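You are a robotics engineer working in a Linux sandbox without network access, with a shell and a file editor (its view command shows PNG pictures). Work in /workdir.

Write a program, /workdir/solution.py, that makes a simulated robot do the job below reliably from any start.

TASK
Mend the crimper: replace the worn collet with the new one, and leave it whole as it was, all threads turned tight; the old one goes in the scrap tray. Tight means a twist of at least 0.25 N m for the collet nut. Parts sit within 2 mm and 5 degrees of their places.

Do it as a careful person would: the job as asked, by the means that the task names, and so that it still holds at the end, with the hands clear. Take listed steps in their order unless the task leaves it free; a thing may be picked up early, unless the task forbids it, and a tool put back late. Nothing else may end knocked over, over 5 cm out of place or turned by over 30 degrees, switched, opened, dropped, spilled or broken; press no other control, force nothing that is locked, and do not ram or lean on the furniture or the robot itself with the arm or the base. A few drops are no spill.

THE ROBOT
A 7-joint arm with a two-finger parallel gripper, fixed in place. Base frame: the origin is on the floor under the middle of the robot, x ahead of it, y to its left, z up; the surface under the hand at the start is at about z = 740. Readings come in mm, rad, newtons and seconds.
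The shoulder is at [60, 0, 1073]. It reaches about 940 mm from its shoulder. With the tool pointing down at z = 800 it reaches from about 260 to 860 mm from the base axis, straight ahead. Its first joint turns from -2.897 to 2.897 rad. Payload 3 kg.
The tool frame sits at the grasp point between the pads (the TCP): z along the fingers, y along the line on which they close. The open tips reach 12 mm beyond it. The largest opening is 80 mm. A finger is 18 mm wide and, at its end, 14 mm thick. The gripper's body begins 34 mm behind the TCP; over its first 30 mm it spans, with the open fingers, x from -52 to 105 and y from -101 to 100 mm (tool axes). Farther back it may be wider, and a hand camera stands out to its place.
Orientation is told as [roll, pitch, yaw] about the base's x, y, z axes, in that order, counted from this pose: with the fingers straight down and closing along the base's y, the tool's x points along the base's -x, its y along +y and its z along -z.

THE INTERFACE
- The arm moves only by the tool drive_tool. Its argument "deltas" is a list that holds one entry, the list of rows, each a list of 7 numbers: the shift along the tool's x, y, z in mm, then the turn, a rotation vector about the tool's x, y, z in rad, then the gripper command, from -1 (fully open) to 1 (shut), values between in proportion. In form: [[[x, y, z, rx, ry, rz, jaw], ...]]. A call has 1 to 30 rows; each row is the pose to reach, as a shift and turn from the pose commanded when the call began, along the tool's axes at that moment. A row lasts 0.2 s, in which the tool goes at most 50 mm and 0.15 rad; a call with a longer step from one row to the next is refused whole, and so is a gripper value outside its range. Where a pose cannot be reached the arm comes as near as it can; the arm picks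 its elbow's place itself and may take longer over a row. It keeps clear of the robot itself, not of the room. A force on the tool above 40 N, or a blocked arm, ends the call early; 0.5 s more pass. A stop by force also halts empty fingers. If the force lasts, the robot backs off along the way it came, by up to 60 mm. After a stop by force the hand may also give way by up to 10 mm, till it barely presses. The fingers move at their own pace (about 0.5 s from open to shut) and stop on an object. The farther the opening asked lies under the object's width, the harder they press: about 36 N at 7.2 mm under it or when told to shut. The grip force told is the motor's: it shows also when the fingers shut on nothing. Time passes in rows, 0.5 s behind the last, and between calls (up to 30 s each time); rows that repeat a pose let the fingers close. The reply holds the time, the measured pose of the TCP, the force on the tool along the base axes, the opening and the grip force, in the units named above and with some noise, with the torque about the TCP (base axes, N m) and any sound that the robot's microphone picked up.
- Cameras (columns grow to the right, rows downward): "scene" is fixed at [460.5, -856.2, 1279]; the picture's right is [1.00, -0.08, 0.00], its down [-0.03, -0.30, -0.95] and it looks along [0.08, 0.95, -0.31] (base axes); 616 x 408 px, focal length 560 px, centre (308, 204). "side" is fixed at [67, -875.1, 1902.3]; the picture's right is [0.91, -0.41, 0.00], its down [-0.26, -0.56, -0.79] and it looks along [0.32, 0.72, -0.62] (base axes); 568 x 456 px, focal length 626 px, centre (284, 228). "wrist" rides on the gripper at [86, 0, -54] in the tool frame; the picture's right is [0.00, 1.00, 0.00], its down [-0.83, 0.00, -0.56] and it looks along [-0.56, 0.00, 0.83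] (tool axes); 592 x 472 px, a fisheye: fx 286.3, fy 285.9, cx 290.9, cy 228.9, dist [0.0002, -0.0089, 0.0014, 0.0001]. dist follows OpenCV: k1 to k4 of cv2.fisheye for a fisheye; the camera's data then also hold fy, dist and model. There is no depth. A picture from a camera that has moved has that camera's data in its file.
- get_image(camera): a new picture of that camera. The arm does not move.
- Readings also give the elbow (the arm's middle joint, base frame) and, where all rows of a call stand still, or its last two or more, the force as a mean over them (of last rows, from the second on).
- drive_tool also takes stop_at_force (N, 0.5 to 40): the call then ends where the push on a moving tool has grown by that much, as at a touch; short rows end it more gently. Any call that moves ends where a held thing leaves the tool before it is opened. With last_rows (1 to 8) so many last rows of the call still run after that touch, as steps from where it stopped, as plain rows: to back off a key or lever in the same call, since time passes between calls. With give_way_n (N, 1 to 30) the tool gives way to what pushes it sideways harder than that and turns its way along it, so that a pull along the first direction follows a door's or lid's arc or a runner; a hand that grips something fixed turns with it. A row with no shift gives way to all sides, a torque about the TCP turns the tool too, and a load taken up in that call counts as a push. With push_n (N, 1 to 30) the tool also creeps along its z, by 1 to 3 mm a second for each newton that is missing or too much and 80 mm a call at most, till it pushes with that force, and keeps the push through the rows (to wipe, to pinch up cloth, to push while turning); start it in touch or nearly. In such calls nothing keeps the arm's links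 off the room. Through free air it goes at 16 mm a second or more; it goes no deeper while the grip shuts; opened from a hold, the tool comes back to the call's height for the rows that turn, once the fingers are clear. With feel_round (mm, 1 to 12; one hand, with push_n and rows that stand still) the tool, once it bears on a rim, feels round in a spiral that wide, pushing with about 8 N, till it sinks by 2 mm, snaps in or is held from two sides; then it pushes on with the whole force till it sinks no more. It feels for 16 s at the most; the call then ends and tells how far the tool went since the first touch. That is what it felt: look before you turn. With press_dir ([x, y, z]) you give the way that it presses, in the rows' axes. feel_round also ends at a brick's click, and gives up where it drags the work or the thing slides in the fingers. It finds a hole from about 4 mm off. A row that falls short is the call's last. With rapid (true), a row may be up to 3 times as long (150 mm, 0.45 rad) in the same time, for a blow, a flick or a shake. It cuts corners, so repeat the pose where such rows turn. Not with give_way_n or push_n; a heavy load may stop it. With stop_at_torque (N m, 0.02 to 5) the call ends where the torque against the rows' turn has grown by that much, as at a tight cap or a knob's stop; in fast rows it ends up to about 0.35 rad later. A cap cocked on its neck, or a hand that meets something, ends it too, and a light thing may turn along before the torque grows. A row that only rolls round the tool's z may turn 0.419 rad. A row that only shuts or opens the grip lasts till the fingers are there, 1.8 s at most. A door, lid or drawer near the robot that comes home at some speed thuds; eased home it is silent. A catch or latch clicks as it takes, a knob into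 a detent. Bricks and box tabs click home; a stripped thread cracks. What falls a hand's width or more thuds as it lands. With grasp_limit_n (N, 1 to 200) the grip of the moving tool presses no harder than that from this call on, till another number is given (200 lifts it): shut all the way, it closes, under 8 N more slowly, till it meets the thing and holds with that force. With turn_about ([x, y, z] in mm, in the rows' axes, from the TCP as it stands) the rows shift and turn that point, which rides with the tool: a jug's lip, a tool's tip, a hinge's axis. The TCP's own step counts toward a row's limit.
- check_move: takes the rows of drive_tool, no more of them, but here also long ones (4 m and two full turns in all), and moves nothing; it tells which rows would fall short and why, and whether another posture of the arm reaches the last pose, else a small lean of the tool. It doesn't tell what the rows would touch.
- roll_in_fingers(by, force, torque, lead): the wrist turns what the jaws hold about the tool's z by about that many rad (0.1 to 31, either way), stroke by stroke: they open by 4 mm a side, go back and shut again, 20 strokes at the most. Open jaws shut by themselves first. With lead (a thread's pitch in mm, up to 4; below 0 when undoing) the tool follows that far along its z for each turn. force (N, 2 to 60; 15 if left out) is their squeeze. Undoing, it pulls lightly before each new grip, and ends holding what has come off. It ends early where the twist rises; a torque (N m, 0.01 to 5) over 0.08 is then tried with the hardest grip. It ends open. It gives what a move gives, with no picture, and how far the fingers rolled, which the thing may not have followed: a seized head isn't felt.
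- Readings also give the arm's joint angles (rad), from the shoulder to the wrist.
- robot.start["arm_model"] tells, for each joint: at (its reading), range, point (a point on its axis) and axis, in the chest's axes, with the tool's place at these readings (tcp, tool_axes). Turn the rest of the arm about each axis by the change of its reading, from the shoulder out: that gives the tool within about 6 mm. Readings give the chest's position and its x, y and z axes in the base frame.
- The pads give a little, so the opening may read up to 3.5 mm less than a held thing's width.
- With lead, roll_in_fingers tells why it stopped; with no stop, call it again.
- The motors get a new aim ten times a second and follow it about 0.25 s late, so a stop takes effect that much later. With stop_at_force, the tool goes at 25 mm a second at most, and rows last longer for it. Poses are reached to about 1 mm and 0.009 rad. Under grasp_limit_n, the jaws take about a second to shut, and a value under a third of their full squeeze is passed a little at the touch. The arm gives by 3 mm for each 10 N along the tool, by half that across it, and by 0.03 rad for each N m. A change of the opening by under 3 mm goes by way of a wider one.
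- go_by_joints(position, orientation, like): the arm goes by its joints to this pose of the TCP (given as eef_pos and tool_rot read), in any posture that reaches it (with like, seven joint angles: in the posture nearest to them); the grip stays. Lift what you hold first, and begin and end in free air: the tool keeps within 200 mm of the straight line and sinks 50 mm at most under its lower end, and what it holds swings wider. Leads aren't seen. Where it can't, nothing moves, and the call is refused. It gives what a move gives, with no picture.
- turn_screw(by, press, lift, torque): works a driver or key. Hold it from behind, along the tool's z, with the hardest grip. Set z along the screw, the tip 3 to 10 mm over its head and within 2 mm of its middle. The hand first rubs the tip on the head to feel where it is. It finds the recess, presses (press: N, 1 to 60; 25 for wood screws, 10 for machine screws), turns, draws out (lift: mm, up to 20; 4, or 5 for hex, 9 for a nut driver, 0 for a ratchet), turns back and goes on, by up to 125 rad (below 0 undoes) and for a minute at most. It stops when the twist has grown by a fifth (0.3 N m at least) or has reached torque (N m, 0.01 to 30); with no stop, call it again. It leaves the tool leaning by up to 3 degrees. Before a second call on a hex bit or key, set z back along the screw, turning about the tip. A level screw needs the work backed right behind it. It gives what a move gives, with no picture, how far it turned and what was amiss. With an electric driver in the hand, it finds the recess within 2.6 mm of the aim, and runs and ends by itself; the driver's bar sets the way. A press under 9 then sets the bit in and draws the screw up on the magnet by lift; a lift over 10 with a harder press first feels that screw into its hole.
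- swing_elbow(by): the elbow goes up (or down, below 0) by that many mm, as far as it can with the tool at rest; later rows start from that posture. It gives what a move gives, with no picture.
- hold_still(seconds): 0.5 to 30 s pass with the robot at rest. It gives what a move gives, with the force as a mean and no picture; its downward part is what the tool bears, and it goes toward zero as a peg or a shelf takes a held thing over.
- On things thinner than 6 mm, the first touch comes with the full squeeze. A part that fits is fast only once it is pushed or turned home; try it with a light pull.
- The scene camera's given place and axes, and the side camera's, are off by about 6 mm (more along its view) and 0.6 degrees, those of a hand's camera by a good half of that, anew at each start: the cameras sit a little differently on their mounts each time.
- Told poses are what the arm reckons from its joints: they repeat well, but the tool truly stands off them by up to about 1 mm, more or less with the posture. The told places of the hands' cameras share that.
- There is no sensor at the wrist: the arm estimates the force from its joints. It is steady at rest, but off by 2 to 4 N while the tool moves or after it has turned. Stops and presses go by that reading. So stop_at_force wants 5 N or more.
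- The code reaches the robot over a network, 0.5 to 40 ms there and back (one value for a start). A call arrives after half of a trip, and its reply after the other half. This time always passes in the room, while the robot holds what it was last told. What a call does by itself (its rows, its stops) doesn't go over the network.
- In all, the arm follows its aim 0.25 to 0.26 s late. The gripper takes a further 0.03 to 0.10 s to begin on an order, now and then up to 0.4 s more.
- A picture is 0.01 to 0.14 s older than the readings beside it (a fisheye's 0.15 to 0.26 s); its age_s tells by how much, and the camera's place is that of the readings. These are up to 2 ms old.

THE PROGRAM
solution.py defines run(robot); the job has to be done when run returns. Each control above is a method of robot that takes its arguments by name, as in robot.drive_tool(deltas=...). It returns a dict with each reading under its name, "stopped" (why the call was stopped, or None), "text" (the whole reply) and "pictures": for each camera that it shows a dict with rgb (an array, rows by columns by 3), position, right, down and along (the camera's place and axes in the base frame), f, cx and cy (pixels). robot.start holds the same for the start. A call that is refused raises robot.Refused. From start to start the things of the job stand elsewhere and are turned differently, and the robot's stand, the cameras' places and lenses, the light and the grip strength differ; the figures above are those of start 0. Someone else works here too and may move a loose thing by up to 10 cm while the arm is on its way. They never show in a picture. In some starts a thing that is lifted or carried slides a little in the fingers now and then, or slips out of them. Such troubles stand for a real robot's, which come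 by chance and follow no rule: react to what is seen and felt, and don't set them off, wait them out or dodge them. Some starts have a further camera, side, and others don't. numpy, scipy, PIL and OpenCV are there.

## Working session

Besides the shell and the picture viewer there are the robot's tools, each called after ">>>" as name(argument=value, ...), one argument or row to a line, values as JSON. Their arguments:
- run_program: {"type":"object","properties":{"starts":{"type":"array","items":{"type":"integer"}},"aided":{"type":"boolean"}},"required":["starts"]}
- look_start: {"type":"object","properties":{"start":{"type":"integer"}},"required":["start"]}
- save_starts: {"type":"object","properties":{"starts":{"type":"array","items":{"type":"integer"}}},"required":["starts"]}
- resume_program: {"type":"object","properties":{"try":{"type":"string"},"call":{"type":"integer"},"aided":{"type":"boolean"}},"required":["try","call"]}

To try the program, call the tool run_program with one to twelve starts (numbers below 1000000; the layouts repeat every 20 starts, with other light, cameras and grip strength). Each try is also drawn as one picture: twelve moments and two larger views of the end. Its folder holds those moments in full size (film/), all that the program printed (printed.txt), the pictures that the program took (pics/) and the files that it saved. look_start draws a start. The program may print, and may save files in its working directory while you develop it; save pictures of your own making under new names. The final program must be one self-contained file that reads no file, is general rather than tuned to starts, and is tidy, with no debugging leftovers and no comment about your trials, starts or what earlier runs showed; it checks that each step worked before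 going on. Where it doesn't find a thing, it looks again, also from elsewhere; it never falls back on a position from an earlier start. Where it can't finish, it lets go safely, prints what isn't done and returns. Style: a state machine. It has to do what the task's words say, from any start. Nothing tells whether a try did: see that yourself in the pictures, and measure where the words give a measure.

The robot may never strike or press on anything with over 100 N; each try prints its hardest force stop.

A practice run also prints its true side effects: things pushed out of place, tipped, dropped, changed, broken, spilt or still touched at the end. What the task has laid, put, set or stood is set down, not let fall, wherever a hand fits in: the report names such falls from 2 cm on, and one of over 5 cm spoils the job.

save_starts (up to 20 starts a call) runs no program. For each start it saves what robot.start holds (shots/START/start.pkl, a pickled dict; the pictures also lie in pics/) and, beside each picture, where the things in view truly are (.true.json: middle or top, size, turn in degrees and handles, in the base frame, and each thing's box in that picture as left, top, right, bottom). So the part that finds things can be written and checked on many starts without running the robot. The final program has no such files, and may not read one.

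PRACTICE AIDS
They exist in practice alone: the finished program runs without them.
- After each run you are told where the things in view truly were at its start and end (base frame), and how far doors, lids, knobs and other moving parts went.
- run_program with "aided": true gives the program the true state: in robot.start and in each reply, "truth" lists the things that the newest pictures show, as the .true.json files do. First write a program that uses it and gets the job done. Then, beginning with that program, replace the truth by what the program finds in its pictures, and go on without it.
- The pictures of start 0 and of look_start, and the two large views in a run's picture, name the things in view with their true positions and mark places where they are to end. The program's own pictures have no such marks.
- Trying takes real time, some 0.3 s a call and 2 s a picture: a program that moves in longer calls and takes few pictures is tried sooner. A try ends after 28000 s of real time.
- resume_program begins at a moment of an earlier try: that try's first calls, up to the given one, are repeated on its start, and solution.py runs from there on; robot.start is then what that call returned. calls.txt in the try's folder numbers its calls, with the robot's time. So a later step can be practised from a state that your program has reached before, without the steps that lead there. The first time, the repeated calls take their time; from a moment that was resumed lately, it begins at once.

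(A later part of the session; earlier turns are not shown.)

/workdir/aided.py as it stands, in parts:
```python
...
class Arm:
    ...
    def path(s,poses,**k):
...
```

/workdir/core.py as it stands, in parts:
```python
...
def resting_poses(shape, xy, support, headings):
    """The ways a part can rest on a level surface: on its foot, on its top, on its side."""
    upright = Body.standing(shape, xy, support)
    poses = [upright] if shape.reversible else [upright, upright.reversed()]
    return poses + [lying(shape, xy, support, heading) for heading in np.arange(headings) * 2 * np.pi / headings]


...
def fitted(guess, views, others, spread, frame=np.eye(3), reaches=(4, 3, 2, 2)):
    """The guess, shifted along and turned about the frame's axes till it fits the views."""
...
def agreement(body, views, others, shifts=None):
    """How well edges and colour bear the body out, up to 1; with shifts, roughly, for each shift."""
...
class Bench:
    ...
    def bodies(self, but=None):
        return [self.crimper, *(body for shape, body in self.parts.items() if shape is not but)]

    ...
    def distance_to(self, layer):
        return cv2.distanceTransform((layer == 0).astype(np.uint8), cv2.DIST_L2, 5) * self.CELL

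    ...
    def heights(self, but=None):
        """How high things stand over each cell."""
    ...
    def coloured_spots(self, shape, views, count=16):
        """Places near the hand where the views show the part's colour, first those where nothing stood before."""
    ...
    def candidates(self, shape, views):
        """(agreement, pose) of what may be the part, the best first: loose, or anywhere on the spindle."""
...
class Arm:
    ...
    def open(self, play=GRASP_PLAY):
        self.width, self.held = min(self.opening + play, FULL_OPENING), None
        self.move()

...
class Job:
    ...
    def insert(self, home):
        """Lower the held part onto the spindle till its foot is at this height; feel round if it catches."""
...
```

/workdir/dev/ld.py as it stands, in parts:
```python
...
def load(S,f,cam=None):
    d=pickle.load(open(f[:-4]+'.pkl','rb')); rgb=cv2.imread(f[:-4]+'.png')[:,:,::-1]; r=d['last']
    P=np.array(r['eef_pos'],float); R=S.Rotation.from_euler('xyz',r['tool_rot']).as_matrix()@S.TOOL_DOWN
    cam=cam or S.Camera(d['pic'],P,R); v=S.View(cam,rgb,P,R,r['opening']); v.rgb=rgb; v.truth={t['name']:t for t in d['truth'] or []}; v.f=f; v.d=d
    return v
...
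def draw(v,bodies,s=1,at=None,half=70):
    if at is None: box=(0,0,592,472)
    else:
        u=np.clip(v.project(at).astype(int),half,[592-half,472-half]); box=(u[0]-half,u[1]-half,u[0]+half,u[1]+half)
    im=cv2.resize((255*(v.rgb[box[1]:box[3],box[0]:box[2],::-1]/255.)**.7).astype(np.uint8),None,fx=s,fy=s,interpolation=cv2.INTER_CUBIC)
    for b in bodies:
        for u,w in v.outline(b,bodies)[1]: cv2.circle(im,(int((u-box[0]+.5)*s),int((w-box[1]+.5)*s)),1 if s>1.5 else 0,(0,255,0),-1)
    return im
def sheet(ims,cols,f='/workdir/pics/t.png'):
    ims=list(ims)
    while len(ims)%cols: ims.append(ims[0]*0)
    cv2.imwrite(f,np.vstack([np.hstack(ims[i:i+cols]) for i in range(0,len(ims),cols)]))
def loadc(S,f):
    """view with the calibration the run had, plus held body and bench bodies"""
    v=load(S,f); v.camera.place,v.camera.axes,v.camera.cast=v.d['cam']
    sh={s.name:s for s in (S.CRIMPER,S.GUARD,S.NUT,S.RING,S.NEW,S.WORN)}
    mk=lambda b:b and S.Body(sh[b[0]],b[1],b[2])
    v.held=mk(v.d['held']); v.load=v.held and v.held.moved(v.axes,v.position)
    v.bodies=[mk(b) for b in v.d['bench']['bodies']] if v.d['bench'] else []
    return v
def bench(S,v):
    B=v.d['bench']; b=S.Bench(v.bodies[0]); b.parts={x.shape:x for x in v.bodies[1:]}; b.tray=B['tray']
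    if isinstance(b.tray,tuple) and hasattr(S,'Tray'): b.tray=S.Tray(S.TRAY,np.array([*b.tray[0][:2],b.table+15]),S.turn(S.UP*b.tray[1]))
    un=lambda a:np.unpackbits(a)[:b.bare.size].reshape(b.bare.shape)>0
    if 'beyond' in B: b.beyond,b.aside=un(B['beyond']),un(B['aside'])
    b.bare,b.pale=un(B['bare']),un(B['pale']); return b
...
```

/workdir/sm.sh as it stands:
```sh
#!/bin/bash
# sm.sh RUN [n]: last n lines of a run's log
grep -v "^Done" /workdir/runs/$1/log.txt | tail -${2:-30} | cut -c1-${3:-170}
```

>>> run_program(
  starts=[0,2,5,6,9,11,13,15],
  aided=true,
)

```text
start 0: the program ran to its end; ended at 622 s after 401 calls; force stops 0; side effects: none; picture: runs/048_start0/film.png
truly, at the start (base frame, mm): new collet middle [517.0, 241.0, 759.0], turned 42.0 degrees; collet nut middle [610.0, 320.0, 824.0], turned -90.0 degrees; finger guard middle [610.0, 320.0, 819.0], turned -90.0 degrees; scrap top [643.0, 145.0, 744.0], turned 95.0 degrees; scrap tray middle [643.0, 145.0, 755.0], turned 95.0 degrees
truly, at the end (base frame, mm): new collet middle [610.0, 320.0, 820.0], turned 33.0 degrees; collet nut middle [610.0, 320.0, 824.0], turned 10.0 degrees; finger guard middle [610.0, 320.0, 819.0], turned -90.0 degrees; worn collet middle [643.0, 142.0, 763.0], turned -159.0 degrees; scrap top [643.0, 145.0, 744.0], turned 95.0 degrees; scrap tray middle [643.0, 145.0, 755.0], turned 95.0 degrees; red plug middle [609.0, 32.0, 746.0], turned -90.0 degrees; leaflet middle [870.0, 232.0, 873.0], turned -80.0 degrees; red air hose middle [493.0, -10.0, 743.0]; red plug middle [609.0, -52.0, 746.0], turned -90.0 degrees
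Setback (take off the thrust ring): the thrust ring slipped out of the fingers
DROP new collet [585.5 300.4 867.7]
Setback (fit the new collet): the new collet slipped out of the fingers
DROP thrust ring [611.1 320.3 879.1]
Setback (fit the thrust ring): the thrust ring slipped out of the fingers
Twist on the collet nut: 0.41 N m
sounds ['pop', 'thud', 'thud', 'snap'] cpu 38

start 2: the program ran to its end; ended at 870 s after 522 calls; force stops 0; side effects: none; picture: runs/048_start2/film.png
truly, at the start (base frame, mm): new collet middle [702.0, 270.0, 759.0], turned 87.0 degrees; collet nut middle [560.0, 370.0, 824.0], turned -90.0 degrees; finger guard middle [560.0, 370.0, 819.0], turned -90.0 degrees; worn collet middle [560.0, 370.0, 820.0], turned -90.0 degrees; scrap top [584.0, 217.0, 744.0], turned 10.0 degrees
truly, at the end (base frame, mm): new collet middle [560.0, 370.0, 820.0], turned 111.0 degrees; collet nut middle [560.0, 370.0, 824.0], turned -20.0 degrees; finger guard middle [560.0, 370.0, 819.0], turned -112.0 degrees; worn collet middle [585.0, 216.0, 763.0], turned -90.0 degrees; scrap top [584.0, 217.0, 744.0], turned 10.0 degrees; scrap tray middle [584.0, 217.0, 755.0], turned 10.0 degrees; red plug middle [559.0, 82.0, 746.0], turned -90.0 degrees; red air hose middle [443.0, 40.0, 743.0]; leaflet middle [853.0, 317.0, 873.0], turned -96.0 degrees
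DROP finger guard [472.9 264.5 909.1]
Setback (take off the finger guard): the finger guard slipped out of the fingers
DROP collet nut [498.1 289.8 885.5]
Setback (take off the collet nut): the collet nut slipped out of the fingers
Setback (fit the thrust ring): the thrust ring slipped out of the fingers
Twist on the collet nut: 0.32 N m
sounds ['pop', 'thud', 'snap'] cpu 87

start 5: the program ran to its end; ended at 628 s after 389 calls; force stops 0; side effects: none; picture: runs/048_start5/film.png
truly, at the start (base frame, mm): new collet middle [681.0, 55.0, 759.0], turned 170.0 degrees; collet nut middle [660.0, 170.0, 824.0], turned -90.0 degrees; finger guard middle [660.0, 170.0, 819.0], turned -90.0 degrees; scrap top [730.0, 325.0, 744.0], turned -90.0 degrees; red air hose middle [543.0, -160.0, 743.0]; green air hose middle [543.0, -300.0, 743.0]; red plug middle [659.0, -118.0, 746.0], turned -90.0 degrees; red plug middle [659.0, -202.0, 746.0], turned -90.0 degrees
truly, at the end (base frame, mm): new collet middle [660.0, 170.0, 820.0], turned -157.0 degrees; collet nut middle [660.0, 170.0, 824.0], turned 23.0 degrees; finger guard middle [660.0, 170.0, 819.0], turned -90.0 degrees; worn collet middle [729.0, 326.0, 763.0], turned -90.0 degrees; scrap top [730.0, 325.0, 744.0], turned -90.0 degrees; scrap tray middle [730.0, 325.0, 755.0], turned -90.0 degrees; red plug middle [659.0, -118.0, 746.0], turned -90.0 degrees; red air hose middle [543.0, -160.0, 743.0]; leaflet middle [939.0, 91.0, 873.0], turned -89.0 degrees; red plug middle [659.0, -202.0, 746.0], turned -90.0 degrees
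DROP new collet [667.9 122.9 869. ]
Setback (fit the new collet): the new collet slipped out of the fingers
DROP thrust ring [628.2 168.9 879.4]
Setback (fit the thrust ring): the thrust ring slipped out of the fingers
Twist on the collet nut: 0.44 N m
sounds ['pop', 'thud', 'snap'] cpu 36

start 6: the program ran to its end; ended at 605 s after 373 calls; force stops 0; side effects: none; picture: runs/048_start6/film.png
truly, at the start (base frame, mm): new collet middle [363.0, 389.0, 759.0], turned -66.0 degrees; collet nut middle [510.0, 320.0, 824.0], turned -90.0 degrees; finger guard middle [510.0, 320.0, 819.0], turned -90.0 degrees; scrap top [580.0, 475.0, 744.0], turned -90.0 degrees; scrap tray middle [580.0, 475.0, 755.0], turned -90.0 degrees
truly, at the end (base frame, mm): new collet middle [510.0, 320.0, 820.0], turned -66.0 degrees; collet nut middle [510.0, 320.0, 824.0], turned 6.0 degrees; finger guard middle [510.0, 320.0, 819.0], turned -90.0 degrees; worn collet middle [580.0, 476.0, 763.0], turned -90.0 degrees; scrap top [580.0, 475.0, 744.0], turned -90.0 degrees; scrap tray middle [580.0, 475.0, 755.0], turned -90.0 degrees; red plug middle [509.0, 32.0, 746.0], turned -90.0 degrees; red air hose middle [393.0, -10.0, 743.0]; leaflet middle [799.0, 329.0, 873.0], turned -88.0 degrees
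DROP collet nut [488.7 295.7 884.8]
Setback (screw the collet nut on and tighten it): the collet nut slipped out of the fingers
Twist on the collet nut: 0.45 N m
sounds ['pop', 'thud', 'snap'] cpu 33

start 9: the program ran to its end; ended at 400 s after 363 calls; force stops 0; side effects: none; picture: runs/048_start9/film.png
truly, at the start (base frame, mm): new collet middle [681.0, 278.0, 759.0], turned 56.0 degrees; collet nut middle [610.0, 370.0, 824.0], turned -90.0 degrees; finger guard middle [610.0, 370.0, 819.0], turned -90.0 degrees; scrap top [680.0, 525.0, 744.0], turned -90.0 degrees; red plug middle [609.0, -2.0, 746.0], turned -90.0 degrees; green plug middle [609.0, -58.0, 746.0], turned -90.0 degrees; red air hose middle [493.0, 40.0, 743.0]; green air hose middle [493.0, -100.0, 743.0]; red plug middle [609.0, 82.0, 746.0], turned -90.0 degrees; green plug middle [609.0, -142.0, 746.0], turned -90.0 degrees
truly, at the end (base frame, mm): new collet middle [681.0, 278.0, 759.0], turned 56.0 degrees; thrust ring middle [482.0, 370.0, 746.0], turned -90.0 degrees; collet nut middle [505.0, 248.0, 756.0], turned -134.0 degrees; finger guard middle [607.0, 223.0, 769.0], turned -90.0 degrees; worn collet middle [558.0, 148.0, 759.0], turned -90.0 degrees; scrap top [680.0, 525.0, 744.0], turned -90.0 degrees; red plug middle [609.0, 82.0, 746.0], turned -90.0 degrees; red air hose middle [493.0, 40.0, 743.0]; red plug middle [609.0, -2.0, 746.0], turned -90.0 degrees; green plug middle [609.0, -58.0, 746.0], turned -90.0 degrees; green air hose middle [493.0, -100.0, 743.0]; green plug middle [609.0, -142.0, 746.0], turned -90.0 degrees; leaflet middle [866.0, 272.0, 873.0], turned -88.0 degrees; scrap tray middle [680.0, 525.0, 755.0],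 turned -90.0 degrees
Setback (put the worn collet in the scrap tray): no pose of the hand suits the worn collet
Setback (put the worn collet in the scrap tray): no pose of the hand suits the worn collet
Setback (put the worn collet in the scrap tray): no pose of the hand suits the worn collet
Setback (put the worn collet in the scrap tray): no pose of the hand suits the worn collet
Setback (put the worn collet in the scrap tray): no pose of the hand suits the worn collet
Setback (put the worn collet in the scrap tray): no pose of the hand suits the worn collet
Not done: put the worn collet in the scrap tray; fit the new collet; fit the thrust ring; screw the collet nut on and tighten it; fit the finger guard
sounds ['pop'] cpu 28

start 11: the program ran to its end; ended at 747 s after 454 calls; force stops 0; side effects: none; picture: runs/048_start11/film.png
truly, at the start (base frame, mm): new collet middle [649.0, 114.0, 759.0], turned -52.0 degrees; collet nut middle [510.0, 220.0, 824.0], turned -90.0 degrees; finger guard middle [510.0, 220.0, 819.0], turned -90.0 degrees; scrap top [580.0, 375.0, 744.0], turned -90.0 degrees; scrap tray middle [580.0, 375.0, 755.0], turned -90.0 degrees
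truly, at the end (base frame, mm): new collet middle [510.0, 220.0, 820.0], turned -52.0 degrees; collet nut middle [510.0, 220.0, 824.0], turned 23.0 degrees; finger guard middle [510.0, 220.0, 819.0], turned 70.0 degrees; worn collet middle [579.0, 377.0, 763.0], turned -83.0 degrees; scrap top [580.0, 375.0, 744.0], turned -90.0 degrees; scrap tray middle [580.0, 375.0, 755.0], turned -90.0 degrees; red plug middle [506.0, -93.0, 747.0], turned -104.0 degrees; leaflet middle [786.0, 144.0, 873.0], turned -92.0 degrees; red air hose middle [393.0, -115.0, 743.0]
Setback (take off the finger guard): the finger guard slipped out of the fingers
DROP collet nut [420.1 108.6 886. ]
Setback (take off the collet nut): the collet nut slipped out of the fingers
Setback (take off the collet nut): a pose was out of reach
Setback (take off the collet nut): a pose was out of reach
DROP thrust ring [465.5 262.5 880. ]
Setback (fit the thrust ring): the thrust ring slipped out of the fingers
Twist on the collet nut: 0.41 N m
sounds ['pop', 'thud', 'thud', 'thud', 'snap'] cpu 64

start 13: the program ran to its end; ended at 1326 s after 695 calls; force stops 0; side effects: none; picture: runs/048_start13/film.png
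truly, at the start (base frame, mm): new collet middle [625.0, 202.0, 759.0], turned -159.0 degrees; collet nut middle [510.0, 270.0, 824.0], turned -90.0 degrees; finger guard middle [510.0, 270.0, 819.0], turned -90.0 degrees; worn collet middle [510.0, 270.0, 820.0], turned -90.0 degrees; scrap top [580.0, 425.0, 744.0], turned -90.0 degrees; scrap tray middle [580.0, 425.0, 755.0], turned -90.0 degrees
truly, at the end (base frame, mm): new collet middle [625.0, 202.0, 759.0], turned -159.0 degrees; thrust ring middle [510.0, 270.0, 831.0], turned -90.0 degrees; collet nut middle [478.0, 123.0, 756.0], turned -173.0 degrees; finger guard middle [515.0, 67.0, 769.0], turned -72.0 degrees; worn collet middle [510.0, 270.0, 820.0], turned -90.0 degrees; scrap top [580.0, 425.0, 744.0], turned -90.0 degrees; red plug middle [509.0, -18.0, 746.0], turned -90.0 degrees; red air hose middle [393.0, -60.0, 743.0]; red plug middle [509.0, -102.0, 746.0], turned -90.0 degrees; leaflet middle [785.0, 170.0, 873.0], turned -89.0 degrees; green plug middle [509.0, -158.0, 746.0], turned -90.0 degrees; scrap tray middle [580.0, 425.0, 755.0], turned -90.0 degrees; green air hose middle [393.0, -200.0, 743.0]; green plug middle [509.0, -242.0, 746.0], turned -90.0 degrees
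DROP collet nut [446.1 191.5 885.5]
Setback (take off the collet nut): the collet nut slipped out of the fingers
Setback (take off the collet nut): the collet nut wasn't found
Setback (take off the collet nut): the collet nut wasn't found
Setback (take off the collet nut): the fingers met something on their way down
Setback (take off the collet nut): the fingers met something on their way down
Setback (take off the collet nut): the fingers met something on their way down
Not done: take off the collet nut; take off the thrust ring; put the worn collet in the scrap tray; fit the new collet; fit the thrust ring; screw the
sounds ['pop'] cpu 204

start 15: the program ran to its end; ended at 2127 s after 1043 calls; force stops 0; side effects: none; picture: runs/048_start15/film.png
truly, at the start (base frame, mm): new collet middle [725.0, 127.0, 759.0], turned -105.0 degrees; collet nut middle [610.0, 170.0, 824.0], turned -90.0 degrees; finger guard middle [610.0, 170.0, 819.0], turned -90.0 degrees; scrap top [680.0, 325.0, 744.0], turned -90.0 degrees; scrap tray middle [680.0, 325.0, 755.0], turned -90.0 degrees
truly, at the end (base frame, mm): new collet middle [725.0, 127.0, 759.0], turned -105.0 degrees; thrust ring middle [610.0, 170.0, 831.0], turned -90.0 degrees; collet nut middle [649.0, 144.0, 806.0], turned 172.0 degrees; finger guard middle [614.0, 78.0, 769.0], turned -80.0 degrees; worn collet middle [610.0, 170.0, 820.0], turned -90.0 degrees; scrap top [680.0, 325.0, 744.0], turned -90.0 degrees; red plug middle [609.0, -202.0, 746.0], turned -90.0 degrees; red plug middle [609.0, -118.0, 746.0], turned -90.0 degrees; green plug middle [609.0, -258.0, 746.0], turned -90.0 degrees; green plug middle [609.0, -342.0, 746.0], turned -90.0 degrees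; hose chart middle [939.0, -370.0, 873.0], turned -90.0 degrees; red air hose middle [493.0, -160.0, 743.0]; green air hose middle [493.0, -300.0, 743.0]; leaflet middle [869.0, 129.0, 873.0], turned -92.0 degrees
DROP finger guard [588.1  23.4 908.2]
Setback (take off the finger guard): the finger guard slipped out of the fingers
DROP collet nut [604.1  38.1 885.2]
Setback (take off the collet nut): the collet nut slipped out of the fingers
Setback (take off the collet nut): the collet nut wasn't found
Setback (take off the collet nut): the collet nut wasn't found
Setback (take off the collet nut): the collet nut wasn't found
Setback (take off the collet nut): the collet nut wasn't found
Setback (take off the collet nut): the collet nut wasn't found
Not done: take off the collet nut; take off the thrust ring; put the worn collet in the scrap tray; fit the new collet; fit the thrust ring; screw the
sounds ['pop', 'thud'] cpu 333
```

```bash
cd /workdir && ./sm.sh 048_start9 200 170 | sed -n '16,40p'; echo ======; ./sm.sh 048_start13 300 170 | sed -n '8,200p' | grep -v "inspect.*False" | head -70
```

```text
    take [-0.1   0.    8.76] [-0.  0. -1.] o 29.1 yaw 0.00 tilt 0.00
  #18 hold [-0.73 -0.    8.75] -0.001 0.81 err [ 0.94 -1.1   0.15] true tilt 0
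    touch True foot [482.04 369.4  739.85] lean 0.00 yaw -0.00 tilt -0.00 t 205.4
  #19 locate thrust ring [481.53 369.48 745.84] lean 0.00 0.87 err [-0.47 -0.52 -0.16] true tilt 0
  #20 locate worn collet [609.4  369.27 819.84] lean 0.00 0.59 err [-0.6  -0.73 -0.16] true tilt 0
    take [0.11 0.   9.16] [-0.  0. -1.] o 18.9 yaw 0.00 tilt 0.00
Setback (put the worn collet in the scrap tray): no pose of the hand suits the worn collet
  #21 hold [-0.46 -0.04  9.15] -0.001 0.65 err [ 0.27 -0.73 -0.65] true tilt 0
    touch True foot [557.67 147.46 739.85] lean 0.00 yaw -0.00 tilt -0.00 t 235.9
  #22 candidates [('0.00', [607.0, 368.0, 820.0])]
  #22 tray holds False False
  #23 locate worn collet [557.45 147.6  758.84] lean 0.00 0.73 err [-0.55 -0.4  -0.16] true tilt 0
    take [0.97 0.   8.86] [-0.  0. -1.] o 18.9 yaw -0.00 tilt 0.00
Setback (put the worn collet in the scrap tray): no pose of the hand suits the worn collet
  #24 hold [ 0.49 -0.03  8.85] -0.003 0.61 err [-0.46 -0.72  0.25] true tilt 0
    touch True foot [557.94 147.02 739.65] lean 0.00 yaw -0.00 tilt -0.00 t 268.7
  #25 candidates [('0.00', [608.0, 369.0, 820.0])]
  #25 tray holds False False
  #26 locate worn collet [557.52 146.72 758.84] lean 0.00 0.70 err [-0.48 -1.28 -0.16] true tilt 0
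    take [0.98 0.   9.06] [ 0. -0. -1.] o 18.9 yaw -0.00 tilt 0.00
Setback (put the worn collet in the scrap tray): no pose of the hand suits the worn collet
  #27 hold [0.51 0.02 9.05] 0.000 0.59 err [-0.61 -1.   -0.45] true tilt 0
    touch True foot [557.49 147.66 739.65] lean 0.00 yaw -0.00 tilt 0.00 t 301.3
  #28 candidates [('0.00', [607.0, 368.0, 820.0])]
  #28 tray holds False False
======
    touch True foot [508.39 123.82 739.86] lean 0.00 yaw -0.00 tilt -0.00 t 67.8
  #13 locate finger guard [507.86 123.69 769.12] lean 0.00 0.86 err [-0.14 -0.31  0.12] true tilt 0
  #14 locate collet nut [510.48 269.71 824.24] lean 0.00 0.79 err [ 0.48 -0.29  0.24] true tilt 0
    take [-0.01  0.    4.5 ] [ 0.  0. -1.] o 42.6 yaw -1.01 tilt 0.00
DROP collet nut [446.1 191.5 885.5]
Setback (take off the collet nut): the collet nut slipped out of the fingers
  #16 candidates [('0.35', [593.0, -14.0, 761.0]), ('0.32', [433.0, -38.0, 758.0]), ('0.31', [597.0, -25.0, 762.0])]
  #22 candidates [('0.41', [361.0, 514.0, 763.0]), ('0.36', [504.0, 232.0, 814.0]), ('0.36', [504.0, 232.0, 814.0])]
  #28 candidates [('0.31', [518.0, 209.0, 811.0]), ('0.30', [515.0, 215.0, 812.0]), ('0.28', [528.0, 235.0, 811.0])]
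  #32 candidates [('0.43', [479.0, 165.0, 767.0]), ('0.33', [495.0, 169.0, 766.0]), ('0.32', [479.0, 147.0, 757.0])]
  #40 candidates [('0.35', [544.0, 262.0, 813.0]), ('0.33', [609.0, -24.0, 762.0]), ('0.32', [542.0, 262.0, 814.0])]
  #48 candidates [('0.84', [479.0, 123.0, 756.0]), ('0.70', [479.0, 123.0, 757.0]), ('0.40', [597.0, -16.0, 761.0])]
  #51 NOT CONFIRMED collet nut [478.55 122.39 755.41] lean 3.11 err [ 0.55 -0.61 -0.59] true tilt 180
  #57 candidates [('0.38', [478.0, 288.0, 807.0]), ('0.37', [633.0, 491.0, 761.0]), ('0.36', [633.0, 491.0, 763.0])]
Setback (take off the collet nut): the collet nut wasn't found
  #77 candidates [('0.75', [479.0, 124.0, 757.0]), ('0.74', [479.0, 123.0, 757.0]), ('0.61', [479.0, 123.0, 758.0])]
  #80 NOT CONFIRMED collet nut [478.57 122.07 755.64] lean 3.11 err [ 0.57 -0.93 -0.36] true tilt 180
  #82 candidates [('0.85', [479.0, 123.0, 756.0]), ('0.85', [478.0, 123.0, 757.0]), ('0.78', [479.0, 122.0, 757.0])]
  #86 candidates [('0.32', [600.0, -31.0, 760.0]), ('0.30', [598.0, -19.0, 762.0]), ('0.28', [598.0, -30.0, 762.0])]
  #90 candidates [('0.39', [474.0, 180.0, 772.0]), ('0.36', [477.0, 141.0, 761.0]), ('0.31', [471.0, 326.0, 770.0])]
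  #98 candidates [('0.38', [542.0, 260.0, 812.0]), ('0.35', [597.0, -22.0, 762.0]), ('0.35', [543.0, 259.0, 812.0])]
  #104 candidates [('0.82', [479.0, 123.0, 756.0]), ('0.71', [479.0, 123.0, 758.0]), ('0.39', [599.0, -16.0, 760.0])]
  #112 candidates [('0.44', [634.0, 492.0, 763.0]), ('0.35', [479.0, 288.0, 804.0]), ('0.32', [455.0, 326.0, 774.0])]
Setback (take off the collet nut): the collet nut wasn't found
  #126 candidates [('0.47', [607.0, -42.0, 761.0]), ('0.47', [607.0, -42.0, 761.0]), ('0.43', [606.0, -32.0, 765.0])]
  #140 candidates [('0.84', [479.0, 123.0, 757.0]), ('0.84', [479.0, 123.0, 757.0]), ('0.73', [479.0, 122.0, 757.0])]
  #143 inspect [478.86 122.67 756.79] [ 0.   -0.01 -1.  ] True
  #143 search collet nut [478.55 122.25 755.87] [ 0.01 -0.01 -1.  ] err [ 0.55 -0.75 -0.13] true tilt 180
  #143 locate collet nut [478.55 122.25 755.87] lean 3.12 0.74 err [ 0.55 -0.75 -0.13] true tilt 180
  #144 NOT CONFIRMED collet nut [478.55 122.25 755.87] lean 3.12 err [ 0.55 -0.75 -0.13] true tilt 180
  #146 candidates [('0.77', [479.0, 123.0, 756.0]), ('0.54', [478.0, 123.0, 758.0]), ('0.37', [596.0, -19.0, 762.0])]
  #149 inspect [478.81 122.88 755.78] [ 0.02 -0.01 -1.  ] True
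  #149 search collet nut [478.9  122.62 755.65] [ 0.02 -0.01 -1.  ] err [ 0.9  -0.38 -0.35] true tilt 180
  #149 locate collet nut [478.9  122.62 755.65] lean 3.12 0.70 err [ 0.9  -0.38 -0.35] true tilt 180
    TOUCH empty [478.81 122.65 806.  ] 760.1456585399008
Setback (take off the collet nut): the fingers met something on their way down
  #150 locate collet nut [479.44 122.55 755.65] lean 3.12 0.72 err [ 1.44 -0.45 -0.35] true tilt 180
  #151 NOT CONFIRMED collet nut [479.44 122.55 755.65] lean 3.12 err [ 1.44 -0.45 -0.35] true tilt 180
  #153 candidates [('0.81', [479.0, 123.0, 756.0]), ('0.57', [479.0, 123.0, 758.0]), ('0.33', [589.0, -51.0, 762.0])]
  #156 inspect [478.85 122.72 756.02] [ 0. -0. -1.] True
  #156 search collet nut [478.91 122.58 755.73] [ 0.02 -0.   -1.  ] err [ 0.91 -0.42 -0.27] true tilt 180
  #156 locate collet nut [478.91 122.58 755.73] lean 3.12 0.70 err [ 0.91 -0.42 -0.27] true tilt 180
    TOUCH empty [478.81 122.59 806.8 ] 760.2333389128494
Setback (take off the collet nut): the fingers met something on their way down
  #157 locate collet nut [479.35 122.5  755.73] lean 3.12 0.71 err [ 1.35 -0.5  -0.27] true tilt 180
  #158 NOT CONFIRMED collet nut [479.35 122.5  755.73] lean 3.12 err [ 1.35 -0.5  -0.27] true tilt 180
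  #160 candidates [('0.80', [479.0, 123.0, 756.0]), ('0.57', [478.0, 123.0, 758.0]), ('0.32', [609.0, -113.0, 759.0])]
  #163 inspect [478.98 122.62 756.13] [ 0. -0. -1.] True
  #163 search collet nut [478.72 122.42 756.24] [ 0.01 -0.01 -1.  ] err [ 0.72 -0.58  0.24] true tilt 180
  #163 locate collet nut [478.72 122.42 756.24] lean 3.12 0.74 err [ 0.72 -0.58  0.24] true tilt 180
    TOUCH empty [478.66 122.46 796.6 ] 760.7376251130457
Setback (take off the collet nut): the fingers met something on their way down
Not done: take off the collet nut; take off the thrust ring; put the worn collet in the scrap tray; fit the new collet; fit the thrust ring; screw the collet nut on and t
```

```bash
cd /workdir && ./sm.sh 048_start15 400 170 | sed -n '12,50p'; echo =====;  ./sm.sh 048_start11 400 200 | sed -n '14,50p'
```

```text
  #16 search finger guard [594.82  72.94 768.68] [ 0. -0.  1.] err [-0.18 -0.06 -0.32] true tilt 0
  #16 locate finger guard [594.82  72.94 768.68] lean 0.01 0.83 err [-0.18 -0.06 -0.32] true tilt 0
  #17 locate finger guard [594.85  72.99 768.68] lean 0.01 0.82 err [-0.15 -0.01 -0.32] true tilt 0
  #18 locate collet nut [609.92 170.38 823.77] lean 0.00 0.76 err [-0.08  0.38 -0.23] true tilt 0
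    take [0.  0.  4.5] [ 0.  0. -1.] o 42.6 yaw -1.23 tilt 0.00
DROP collet nut [604.1  38.1 885.2]
Setback (take off the collet nut): the collet nut slipped out of the fingers
  #20 candidates [('0.42', [785.0, -64.0, 757.0]), ('0.37', [641.0, 102.0, 761.0]), ('0.33', [699.0, -116.0, 760.0])]
  #22 inspect [784.79 -63.96 756.88] [-0.18 -0.98  0.09] False
  #24 inspect [640.99 102.42 760.95] [ 0.28  0.96 -0.07] False
  #26 inspect [ 698.63 -116.16  760.21] [ 0.74 -0.67  0.07] False
  #28 candidates [('0.32', [621.0, 102.0, 770.0]), ('0.30', [629.0, 100.0, 771.0]), ('0.29', [605.0, 171.0, 823.0])]
  #30 inspect [621.37 102.29 770.01] [-0.16  0.99  0.04] False
  #32 candidates [('0.37', [780.0, -62.0, 761.0]), ('0.36', [781.0, -63.0, 760.0]), ('0.25', [877.0, -130.0, 760.0])]
  #34 candidates [('0.32', [789.0, 255.0, 762.0]), ('0.28', [735.0, 138.0, 760.0]), ('0.26', [789.0, 255.0, 761.0])]
  #36 inspect [789.07 255.06 762.14] [ 0.99 -0.08  0.12] False
  #38 candidates [('0.35', [698.0, -109.0, 761.0]), ('0.35', [698.0, -108.0, 762.0]), ('0.32', [695.0, -111.0, 761.0])]
  #40 inspect [541.33 412.75 761.8 ] [ 0.96  0.29 -0.01] False
  #42 candidates [('0.35', [676.0, 155.0, 772.0]), ('0.35', [499.0, -263.0, 761.0]), ('0.30', [555.0, 113.0, 773.0])]
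  #44 inspect [676.16 155.29 771.76] [-0.99  0.09 -0.05] False
  #46 inspect [ 499.39 -263.39  760.96] [ 1.   -0.02 -0.04] False
  #48 inspect [555.41 112.83 773.06] [-0.11 -0.99 -0.1 ] False
  #50 candidates [('0.34', [722.0, 392.0, 763.0]), ('0.32', [553.0, 228.0, 773.0]), ('0.30', [553.0, 227.0, 772.0])]
  #52 inspect [721.69 392.07 762.58] [-0.01  0.99  0.1 ] False
  #54 inspect [553.22 227.76 772.95] [-0.08  1.   -0.04] False
  #56 inspect [605.45 171.38 823.42] [ 0.1  -0.01  0.99] False
  #58 inspect [667.01  96.04 770.56] [ 0.49 -0.87 -0.01] False
  #60 inspect [ 445.82 -268.39  760.74] [ 0.56 -0.83 -0.05] False
  #62 inspect [713.13  47.56 763.48] [ 0.99 -0.02  0.1 ] False
  #64 inspect [734.54 137.78 760.04] [ 0.99  0.12 -0.04] False
  #66 inspect [605.41 337.95 756.24] [ 0.07 -0.01  1.  ] False
Setback (take off the collet nut): the collet nut wasn't found
  #68 candidates [('0.34', [859.0, 392.0, 761.0]), ('0.26', [791.0, 253.0, 760.0]), ('0.26', [875.0, 392.0, 761.0])]
  #70 inspect [859.07 391.88 761.26] [-0.   1.   0.1] False
  #72 candidates [('0.29', [605.0, 173.0, 824.0]), ('0.27', [788.0, 236.0, 761.0]), ('0.26', [721.0, 16.0, 758.0])]
  #74 candidates [('0.36', [782.0, -63.0, 759.0]), ('0.35', [780.0, -63.0, 761.0]), ('0.24', [731.0, 121.0, 761.0])]
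  #76 inspect [781.71 -63.17 759.33] [-0.09 -0.99  0.05] False
  #78 candidates [('0.27', [806.0, 367.0, 761.0]), ('0.26', [570.0, 227.0, 770.0]), ('0.25', [637.0, 238.0, 772.0])]
  #80 candidates [('0.36', [698.0, -116.0, 761.0]), ('0.34', [700.0, -114.0, 761.0]), ('0.32', [697.0, -110.0, 762.0])]
=====
    take [-10.79   0.     9.14] [ 0.85  0.   -0.52] o 57.9 yaw -1.94 tilt -0.55
  #18 hold [-11.2    0.09   9.1 ] 1.023 0.96 err [ 0.93 -0.25 -0.73] true tilt 7
    touch True foot [509.02  69.87 743.37] lean 0.12 yaw -1.20 tilt 0.90 t 131.5
  #19 locate finger guard [507.83  73.31 769.14] lean 0.00 0.81 err [-0.17  0.31  0.14] true tilt 0
  #20 locate collet nut [510.38 220.18 824.42] lean 0.00 0.79 err [0.38 0.18 0.42] true tilt 0
    take [-0.02  0.    4.5 ] [ 0.  0. -1.] o 42.1 yaw -1.09 tilt 0.00
    ! thud  [420.1, 108.6, 886.0] o 56.2 t 238.8
DROP collet nut [420.1 108.6 886. ]
Setback (take off the collet nut): the collet nut slipped out of the fingers
  #22 candidates [('0.61', [350.0, 82.0, 761.0]), ('0.61', [351.0, 82.0, 761.0]), ('0.36', [598.0, -70.0, 760.0])]
    SHORT [357.1, 83.7, 828.4] [0.002, 0.269, -3.093] [-0.661, 0.15, 1.25, 3.028, 1.023, -0.325, -3.655] n: row 3 (row 3: joint 4, 7 at its end (1 is at the shoulder); short by 3.0 mm and 0.087 rad)
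Setback (take off the collet nut): a pose was out of reach
    SHORT [358.8, 85.5, 838.7] [0.003, 0.269, -3.093] [-1.014, 0.054, 1.632, 3.026, 1.072, -0.227, -3.66] n: row 1 (row 1: joint 4, 7 at its end (1 is at the shoulder); short by 22.0 mm and 0.0 rad)
  #25 locate collet nut [349.96  82.03 761.78] lean 1.57 0.69 err [-0.04  0.03 -0.22] true tilt 90
    SHORT [345.7, 82.4, 820.2] [-0.007, 0.827, 3.095] [0.279, -0.044, 0.108, 3.035, -2.651, 0.691, -0.084] n: row 25 (row 25: joint 4 at its end (1 is at the shoulder); short by 1.0 mm and 0.105 rad)
Setback (take off the collet nut): a pose was out of reach
    SHORT [345.8, 82.6, 820.2] [-0.007, 0.827, 3.095] [0.279, -0.044, 0.11, 3.035, -2.649, 0.691, -0.084] n: row 1 (row 1: joint 4 at its end (1 is at the shoulder); short by 32.0 mm and 0.0 rad)
  #26 locate collet nut [350.15  82.06 761.78] lean 1.57 0.66 err [ 0.15  0.06 -0.22] true tilt 90
  #27 locate collet nut [349.89  81.95 761.78] lean 1.57 0.68 err [-0.11 -0.05 -0.22] true tilt 90
    take [-5.27  0.    0.7 ] [ 0.99  0.   -0.15] o 42.2 yaw 0.05 tilt -0.15
  #28 hold [-5.09  0.1   0.71] 1.425 0.68 err [-0.57  0.72  0.56] true tilt 30
    touch True foot [371.49 227.4  751.26] lean 0.52 yaw 2.00 tilt 0.90 t 335.5
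  #29 locate collet nut [372.35 227.09 756.64] lean 0.00 0.75 err [0.35 0.09 0.64] true tilt 0
  #30 locate thrust ring [509.73 220.09 831.14] lean 0.00 0.85 err [-0.27  0.09  0.14] true tilt 0
    take [-0.52  0.    8.46] [-0. -0. -1.] o 29.1 yaw 0.00 tilt 0.00
  #31 hold [-1.65 -0.06  8.44] -0.002 0.74 err [ 0.68  0.11 -0.04] true tilt 0
    touch True foot [400.16 327.12 739.96] lean 0.00 yaw -0.40 tilt -0.00 t 368.9
  #32 locate thrust ring [399.49 327.8  746.14] lean 0.00 0.84 err [0.49 0.8  0.14] true tilt 0
  #33 locate worn collet [509.93 219.95 820.14] lean 0.00 0.60 err [-0.07 -0.05  0.14] true tilt 0
    take [-0.49  0.    8.95] [ 0.01 -0.   -1.  ] o 18.9 yaw 0.00 tilt 0.00
  #34 hold [0.04 0.06 8.96] 0.007 0.62 err [-0.48  0.16  0.74] true tilt 0
    touch True foot [578.96 377.26 744.74] lean 0.00 yaw -0.00 tilt 0.01 t 397.6
  #35 candidates [('0.61', [579.0, 378.0, 764.0]), ('0.31', [593.0, 378.0, 754.0]), ('0.30', [573.0, 376.0, 763.0])]
  #35 tray holds True err [0.07 0.76 0.8 ] true tilt 0
  #36 locate new collet [649.48 114.15 759.14] lean 0.00 0.69 err [0.48 0.15 0.14] true tilt 0
    take [-1.21  0.    8.65] [ 0. -0. -1.] o 18.9 yaw -0.00 tilt 0.00
  #37 hold [-1.2   0.11  8.65] 0.003 0.62 err [ 0.87 -0.41 -0.36] true tilt 0
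```

```bash
cd /workdir && cat > dev/s6.py <<'E'
import sys,time; sys.path.insert(0,'/workdir/dev')
from ld import *; import core as S
from multiprocessing import Pool
T=np.array([649,144,806.])
def one(n):
    vs=[loadc(S,glob.glob(f'runs/048_start15/x_{k:03d}_*.png')[0]) for k in (n-1,n)]; b=bench(S,vs[1])
    sp=b.coloured_spots(S.NUT,vs,200); i=[i for i,s in enumerate(sp) if np.linalg.norm(s[:2]-T[:2])<18 and s[2]>780]
    sc=[]
    for g in S.resting_poses(S.NUT,T,790,1)[:2]:
        f=S.fitted(g,vs,b.bodies(),(5,5,2,.1,.1,.2)); sc.append('%.2f'%S.agreement(f,vs,b.bodies()))
    t=time.time(); c=b.candidates(S.NUT,vs)
    return n,len(sp),i,sc,vs[1].truth.get('collet nut',{}).get('tilt'),b.at(b.heights(S.NUT),T[None]),b.at(b.distance_to(b.bare),T[None]),[('%.2f'%s,np.round(x.centre).tolist()) for s,x in c[:2]],'%.1f s'%(time.time()-t)
for r in Pool(7).map(one,(20,28,32,34,38,42,50)): print(*r)
ims=[]
for n in (27,28,33,34):
    v=loadc(S,glob.glob(f'runs/048_start15/x_{n:03d}_*.png')[0]); ims.append(draw(v,[],3,T,70))
sheet(ims,4)
E
python3 dev/s6.py
```

```text
20 179 [49, 178] ['0.02', '0.01'] 180 [49.7] [30.] [('0.42', [785.0, -64.0, 757.0]), ('0.37', [641.0, 102.0, 761.0])] 14.7 s
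28 146 [98] ['0.00', '0.00'] 180 [49.7] [30.] [('0.32', [621.0, 102.0, 770.0]), ('0.30', [629.0, 100.0, 771.0])] 15.0 s
32 184 [45] ['0.01', '0.02'] 180 [49.7] [30.] [('0.37', [780.0, -62.0, 761.0]), ('0.36', [781.0, -63.0, 760.0])] 14.6 s
34 128 [] ['-0.04', '-0.06'] 180 [49.7] [30.] [('0.32', [789.0, 255.0, 762.0]), ('0.28', [735.0, 138.0, 760.0])] 14.8 s
38 152 [27] ['-0.03', '-0.06'] 180 [49.7] [30.] [('0.35', [698.0, -109.0, 761.0]), ('0.35', [698.0, -108.0, 762.0])] 13.4 s
42 153 [37] ['0.04', '0.07'] 180 [49.7] [30.] [('0.35', [676.0, 155.0, 772.0]), ('0.35', [499.0, -263.0, 761.0])] 14.7 s
50 99 [] ['-0.01', '-0.06'] 180 [49.7] [30.] [('0.34', [722.0, 392.0, 763.0]), ('0.32', [553.0, 228.0, 773.0])] 15.0 s
```

View /workdir/pics/t.png

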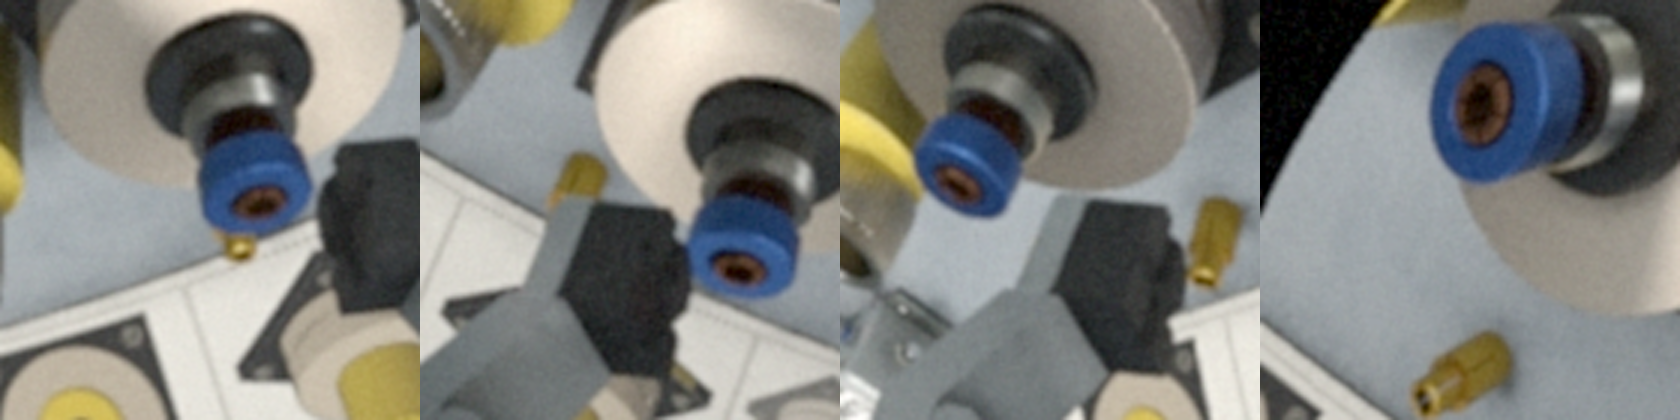

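```bash
cd /workdir && cat > dev/trace.py <<'E'
import sys; sys.path.insert(0,'/workdir/dev')
from ld import *
last={}
for f in sorted(glob.glob(f'runs/{sys.argv[1]}/x_*.pkl')):
    d=pickle.load(open(f,'rb'))
    for t in d['truth'] or []:
        if t['name'] in ('collet nut','finger guard','thrust ring','new collet','worn collet','scrap tray'):
            c=np.array(t['centre'])
            if t['name'] not in last or np.linalg.norm(c-last[t['name']])>3: print(f[-22:-4].split('x_')[-1],t['name'],c,t.get('tilt'),'hand',d['last']['eef_pos'])
            last[t['name']]=c
E
python3 dev/trace.py 048_start15; python3 - <<'E'
import sys; sys.path.insert(0,'/workdir/dev')
from ld import *; import core as S
ims=[]
for n in (19,27,31,33):
    v=loadc(S,glob.glob(f'runs/048_start15/x_{n:03d}_*.png')[0]); ims.append(draw(v,[],3,np.array([614,78,790.]),70))
sheet(ims,4)
E
```

```text
001_find_crimper new collet [725. 127. 759.] 0 hand [430.2, 199.7, 1048.8]
001_find_crimper finger guard [610. 170. 819.] 0 hand [430.2, 199.7, 1048.8]
001_find_crimper scrap tray [680. 325. 755.] 0 hand [430.2, 199.7, 1048.8]
002_find_crimper worn collet [610. 170. 820.] 0 hand [551.6, 173.5, 1049.1]
003_survey collet nut [610. 170. 824.] 0 hand [481.3, 173.3, 999.7]
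005_survey thrust ring [610. 170. 831.] 0 hand [611.3, 173.1, 920.3]
012_lookouts finger guard [595.  73. 769.] 0 hand [588.1, 23.2, 909.7]
019_lookouts collet nut [605.  66. 814.] 180 hand [603.8, 38.1, 909.9]
058_inspect collet nut [605.  53. 814.] 180 hand [667.5, 95.9, 841.9]
058_inspect finger guard [598.  61. 769.] 0 hand [667.5, 95.9, 841.9]
165_inspect collet nut [649. 142. 806.] 180 hand [733.1, 258.8, 828.0]
165_inspect finger guard [614.  78. 769.] 0 hand [733.1, 258.8, 828.0]
```

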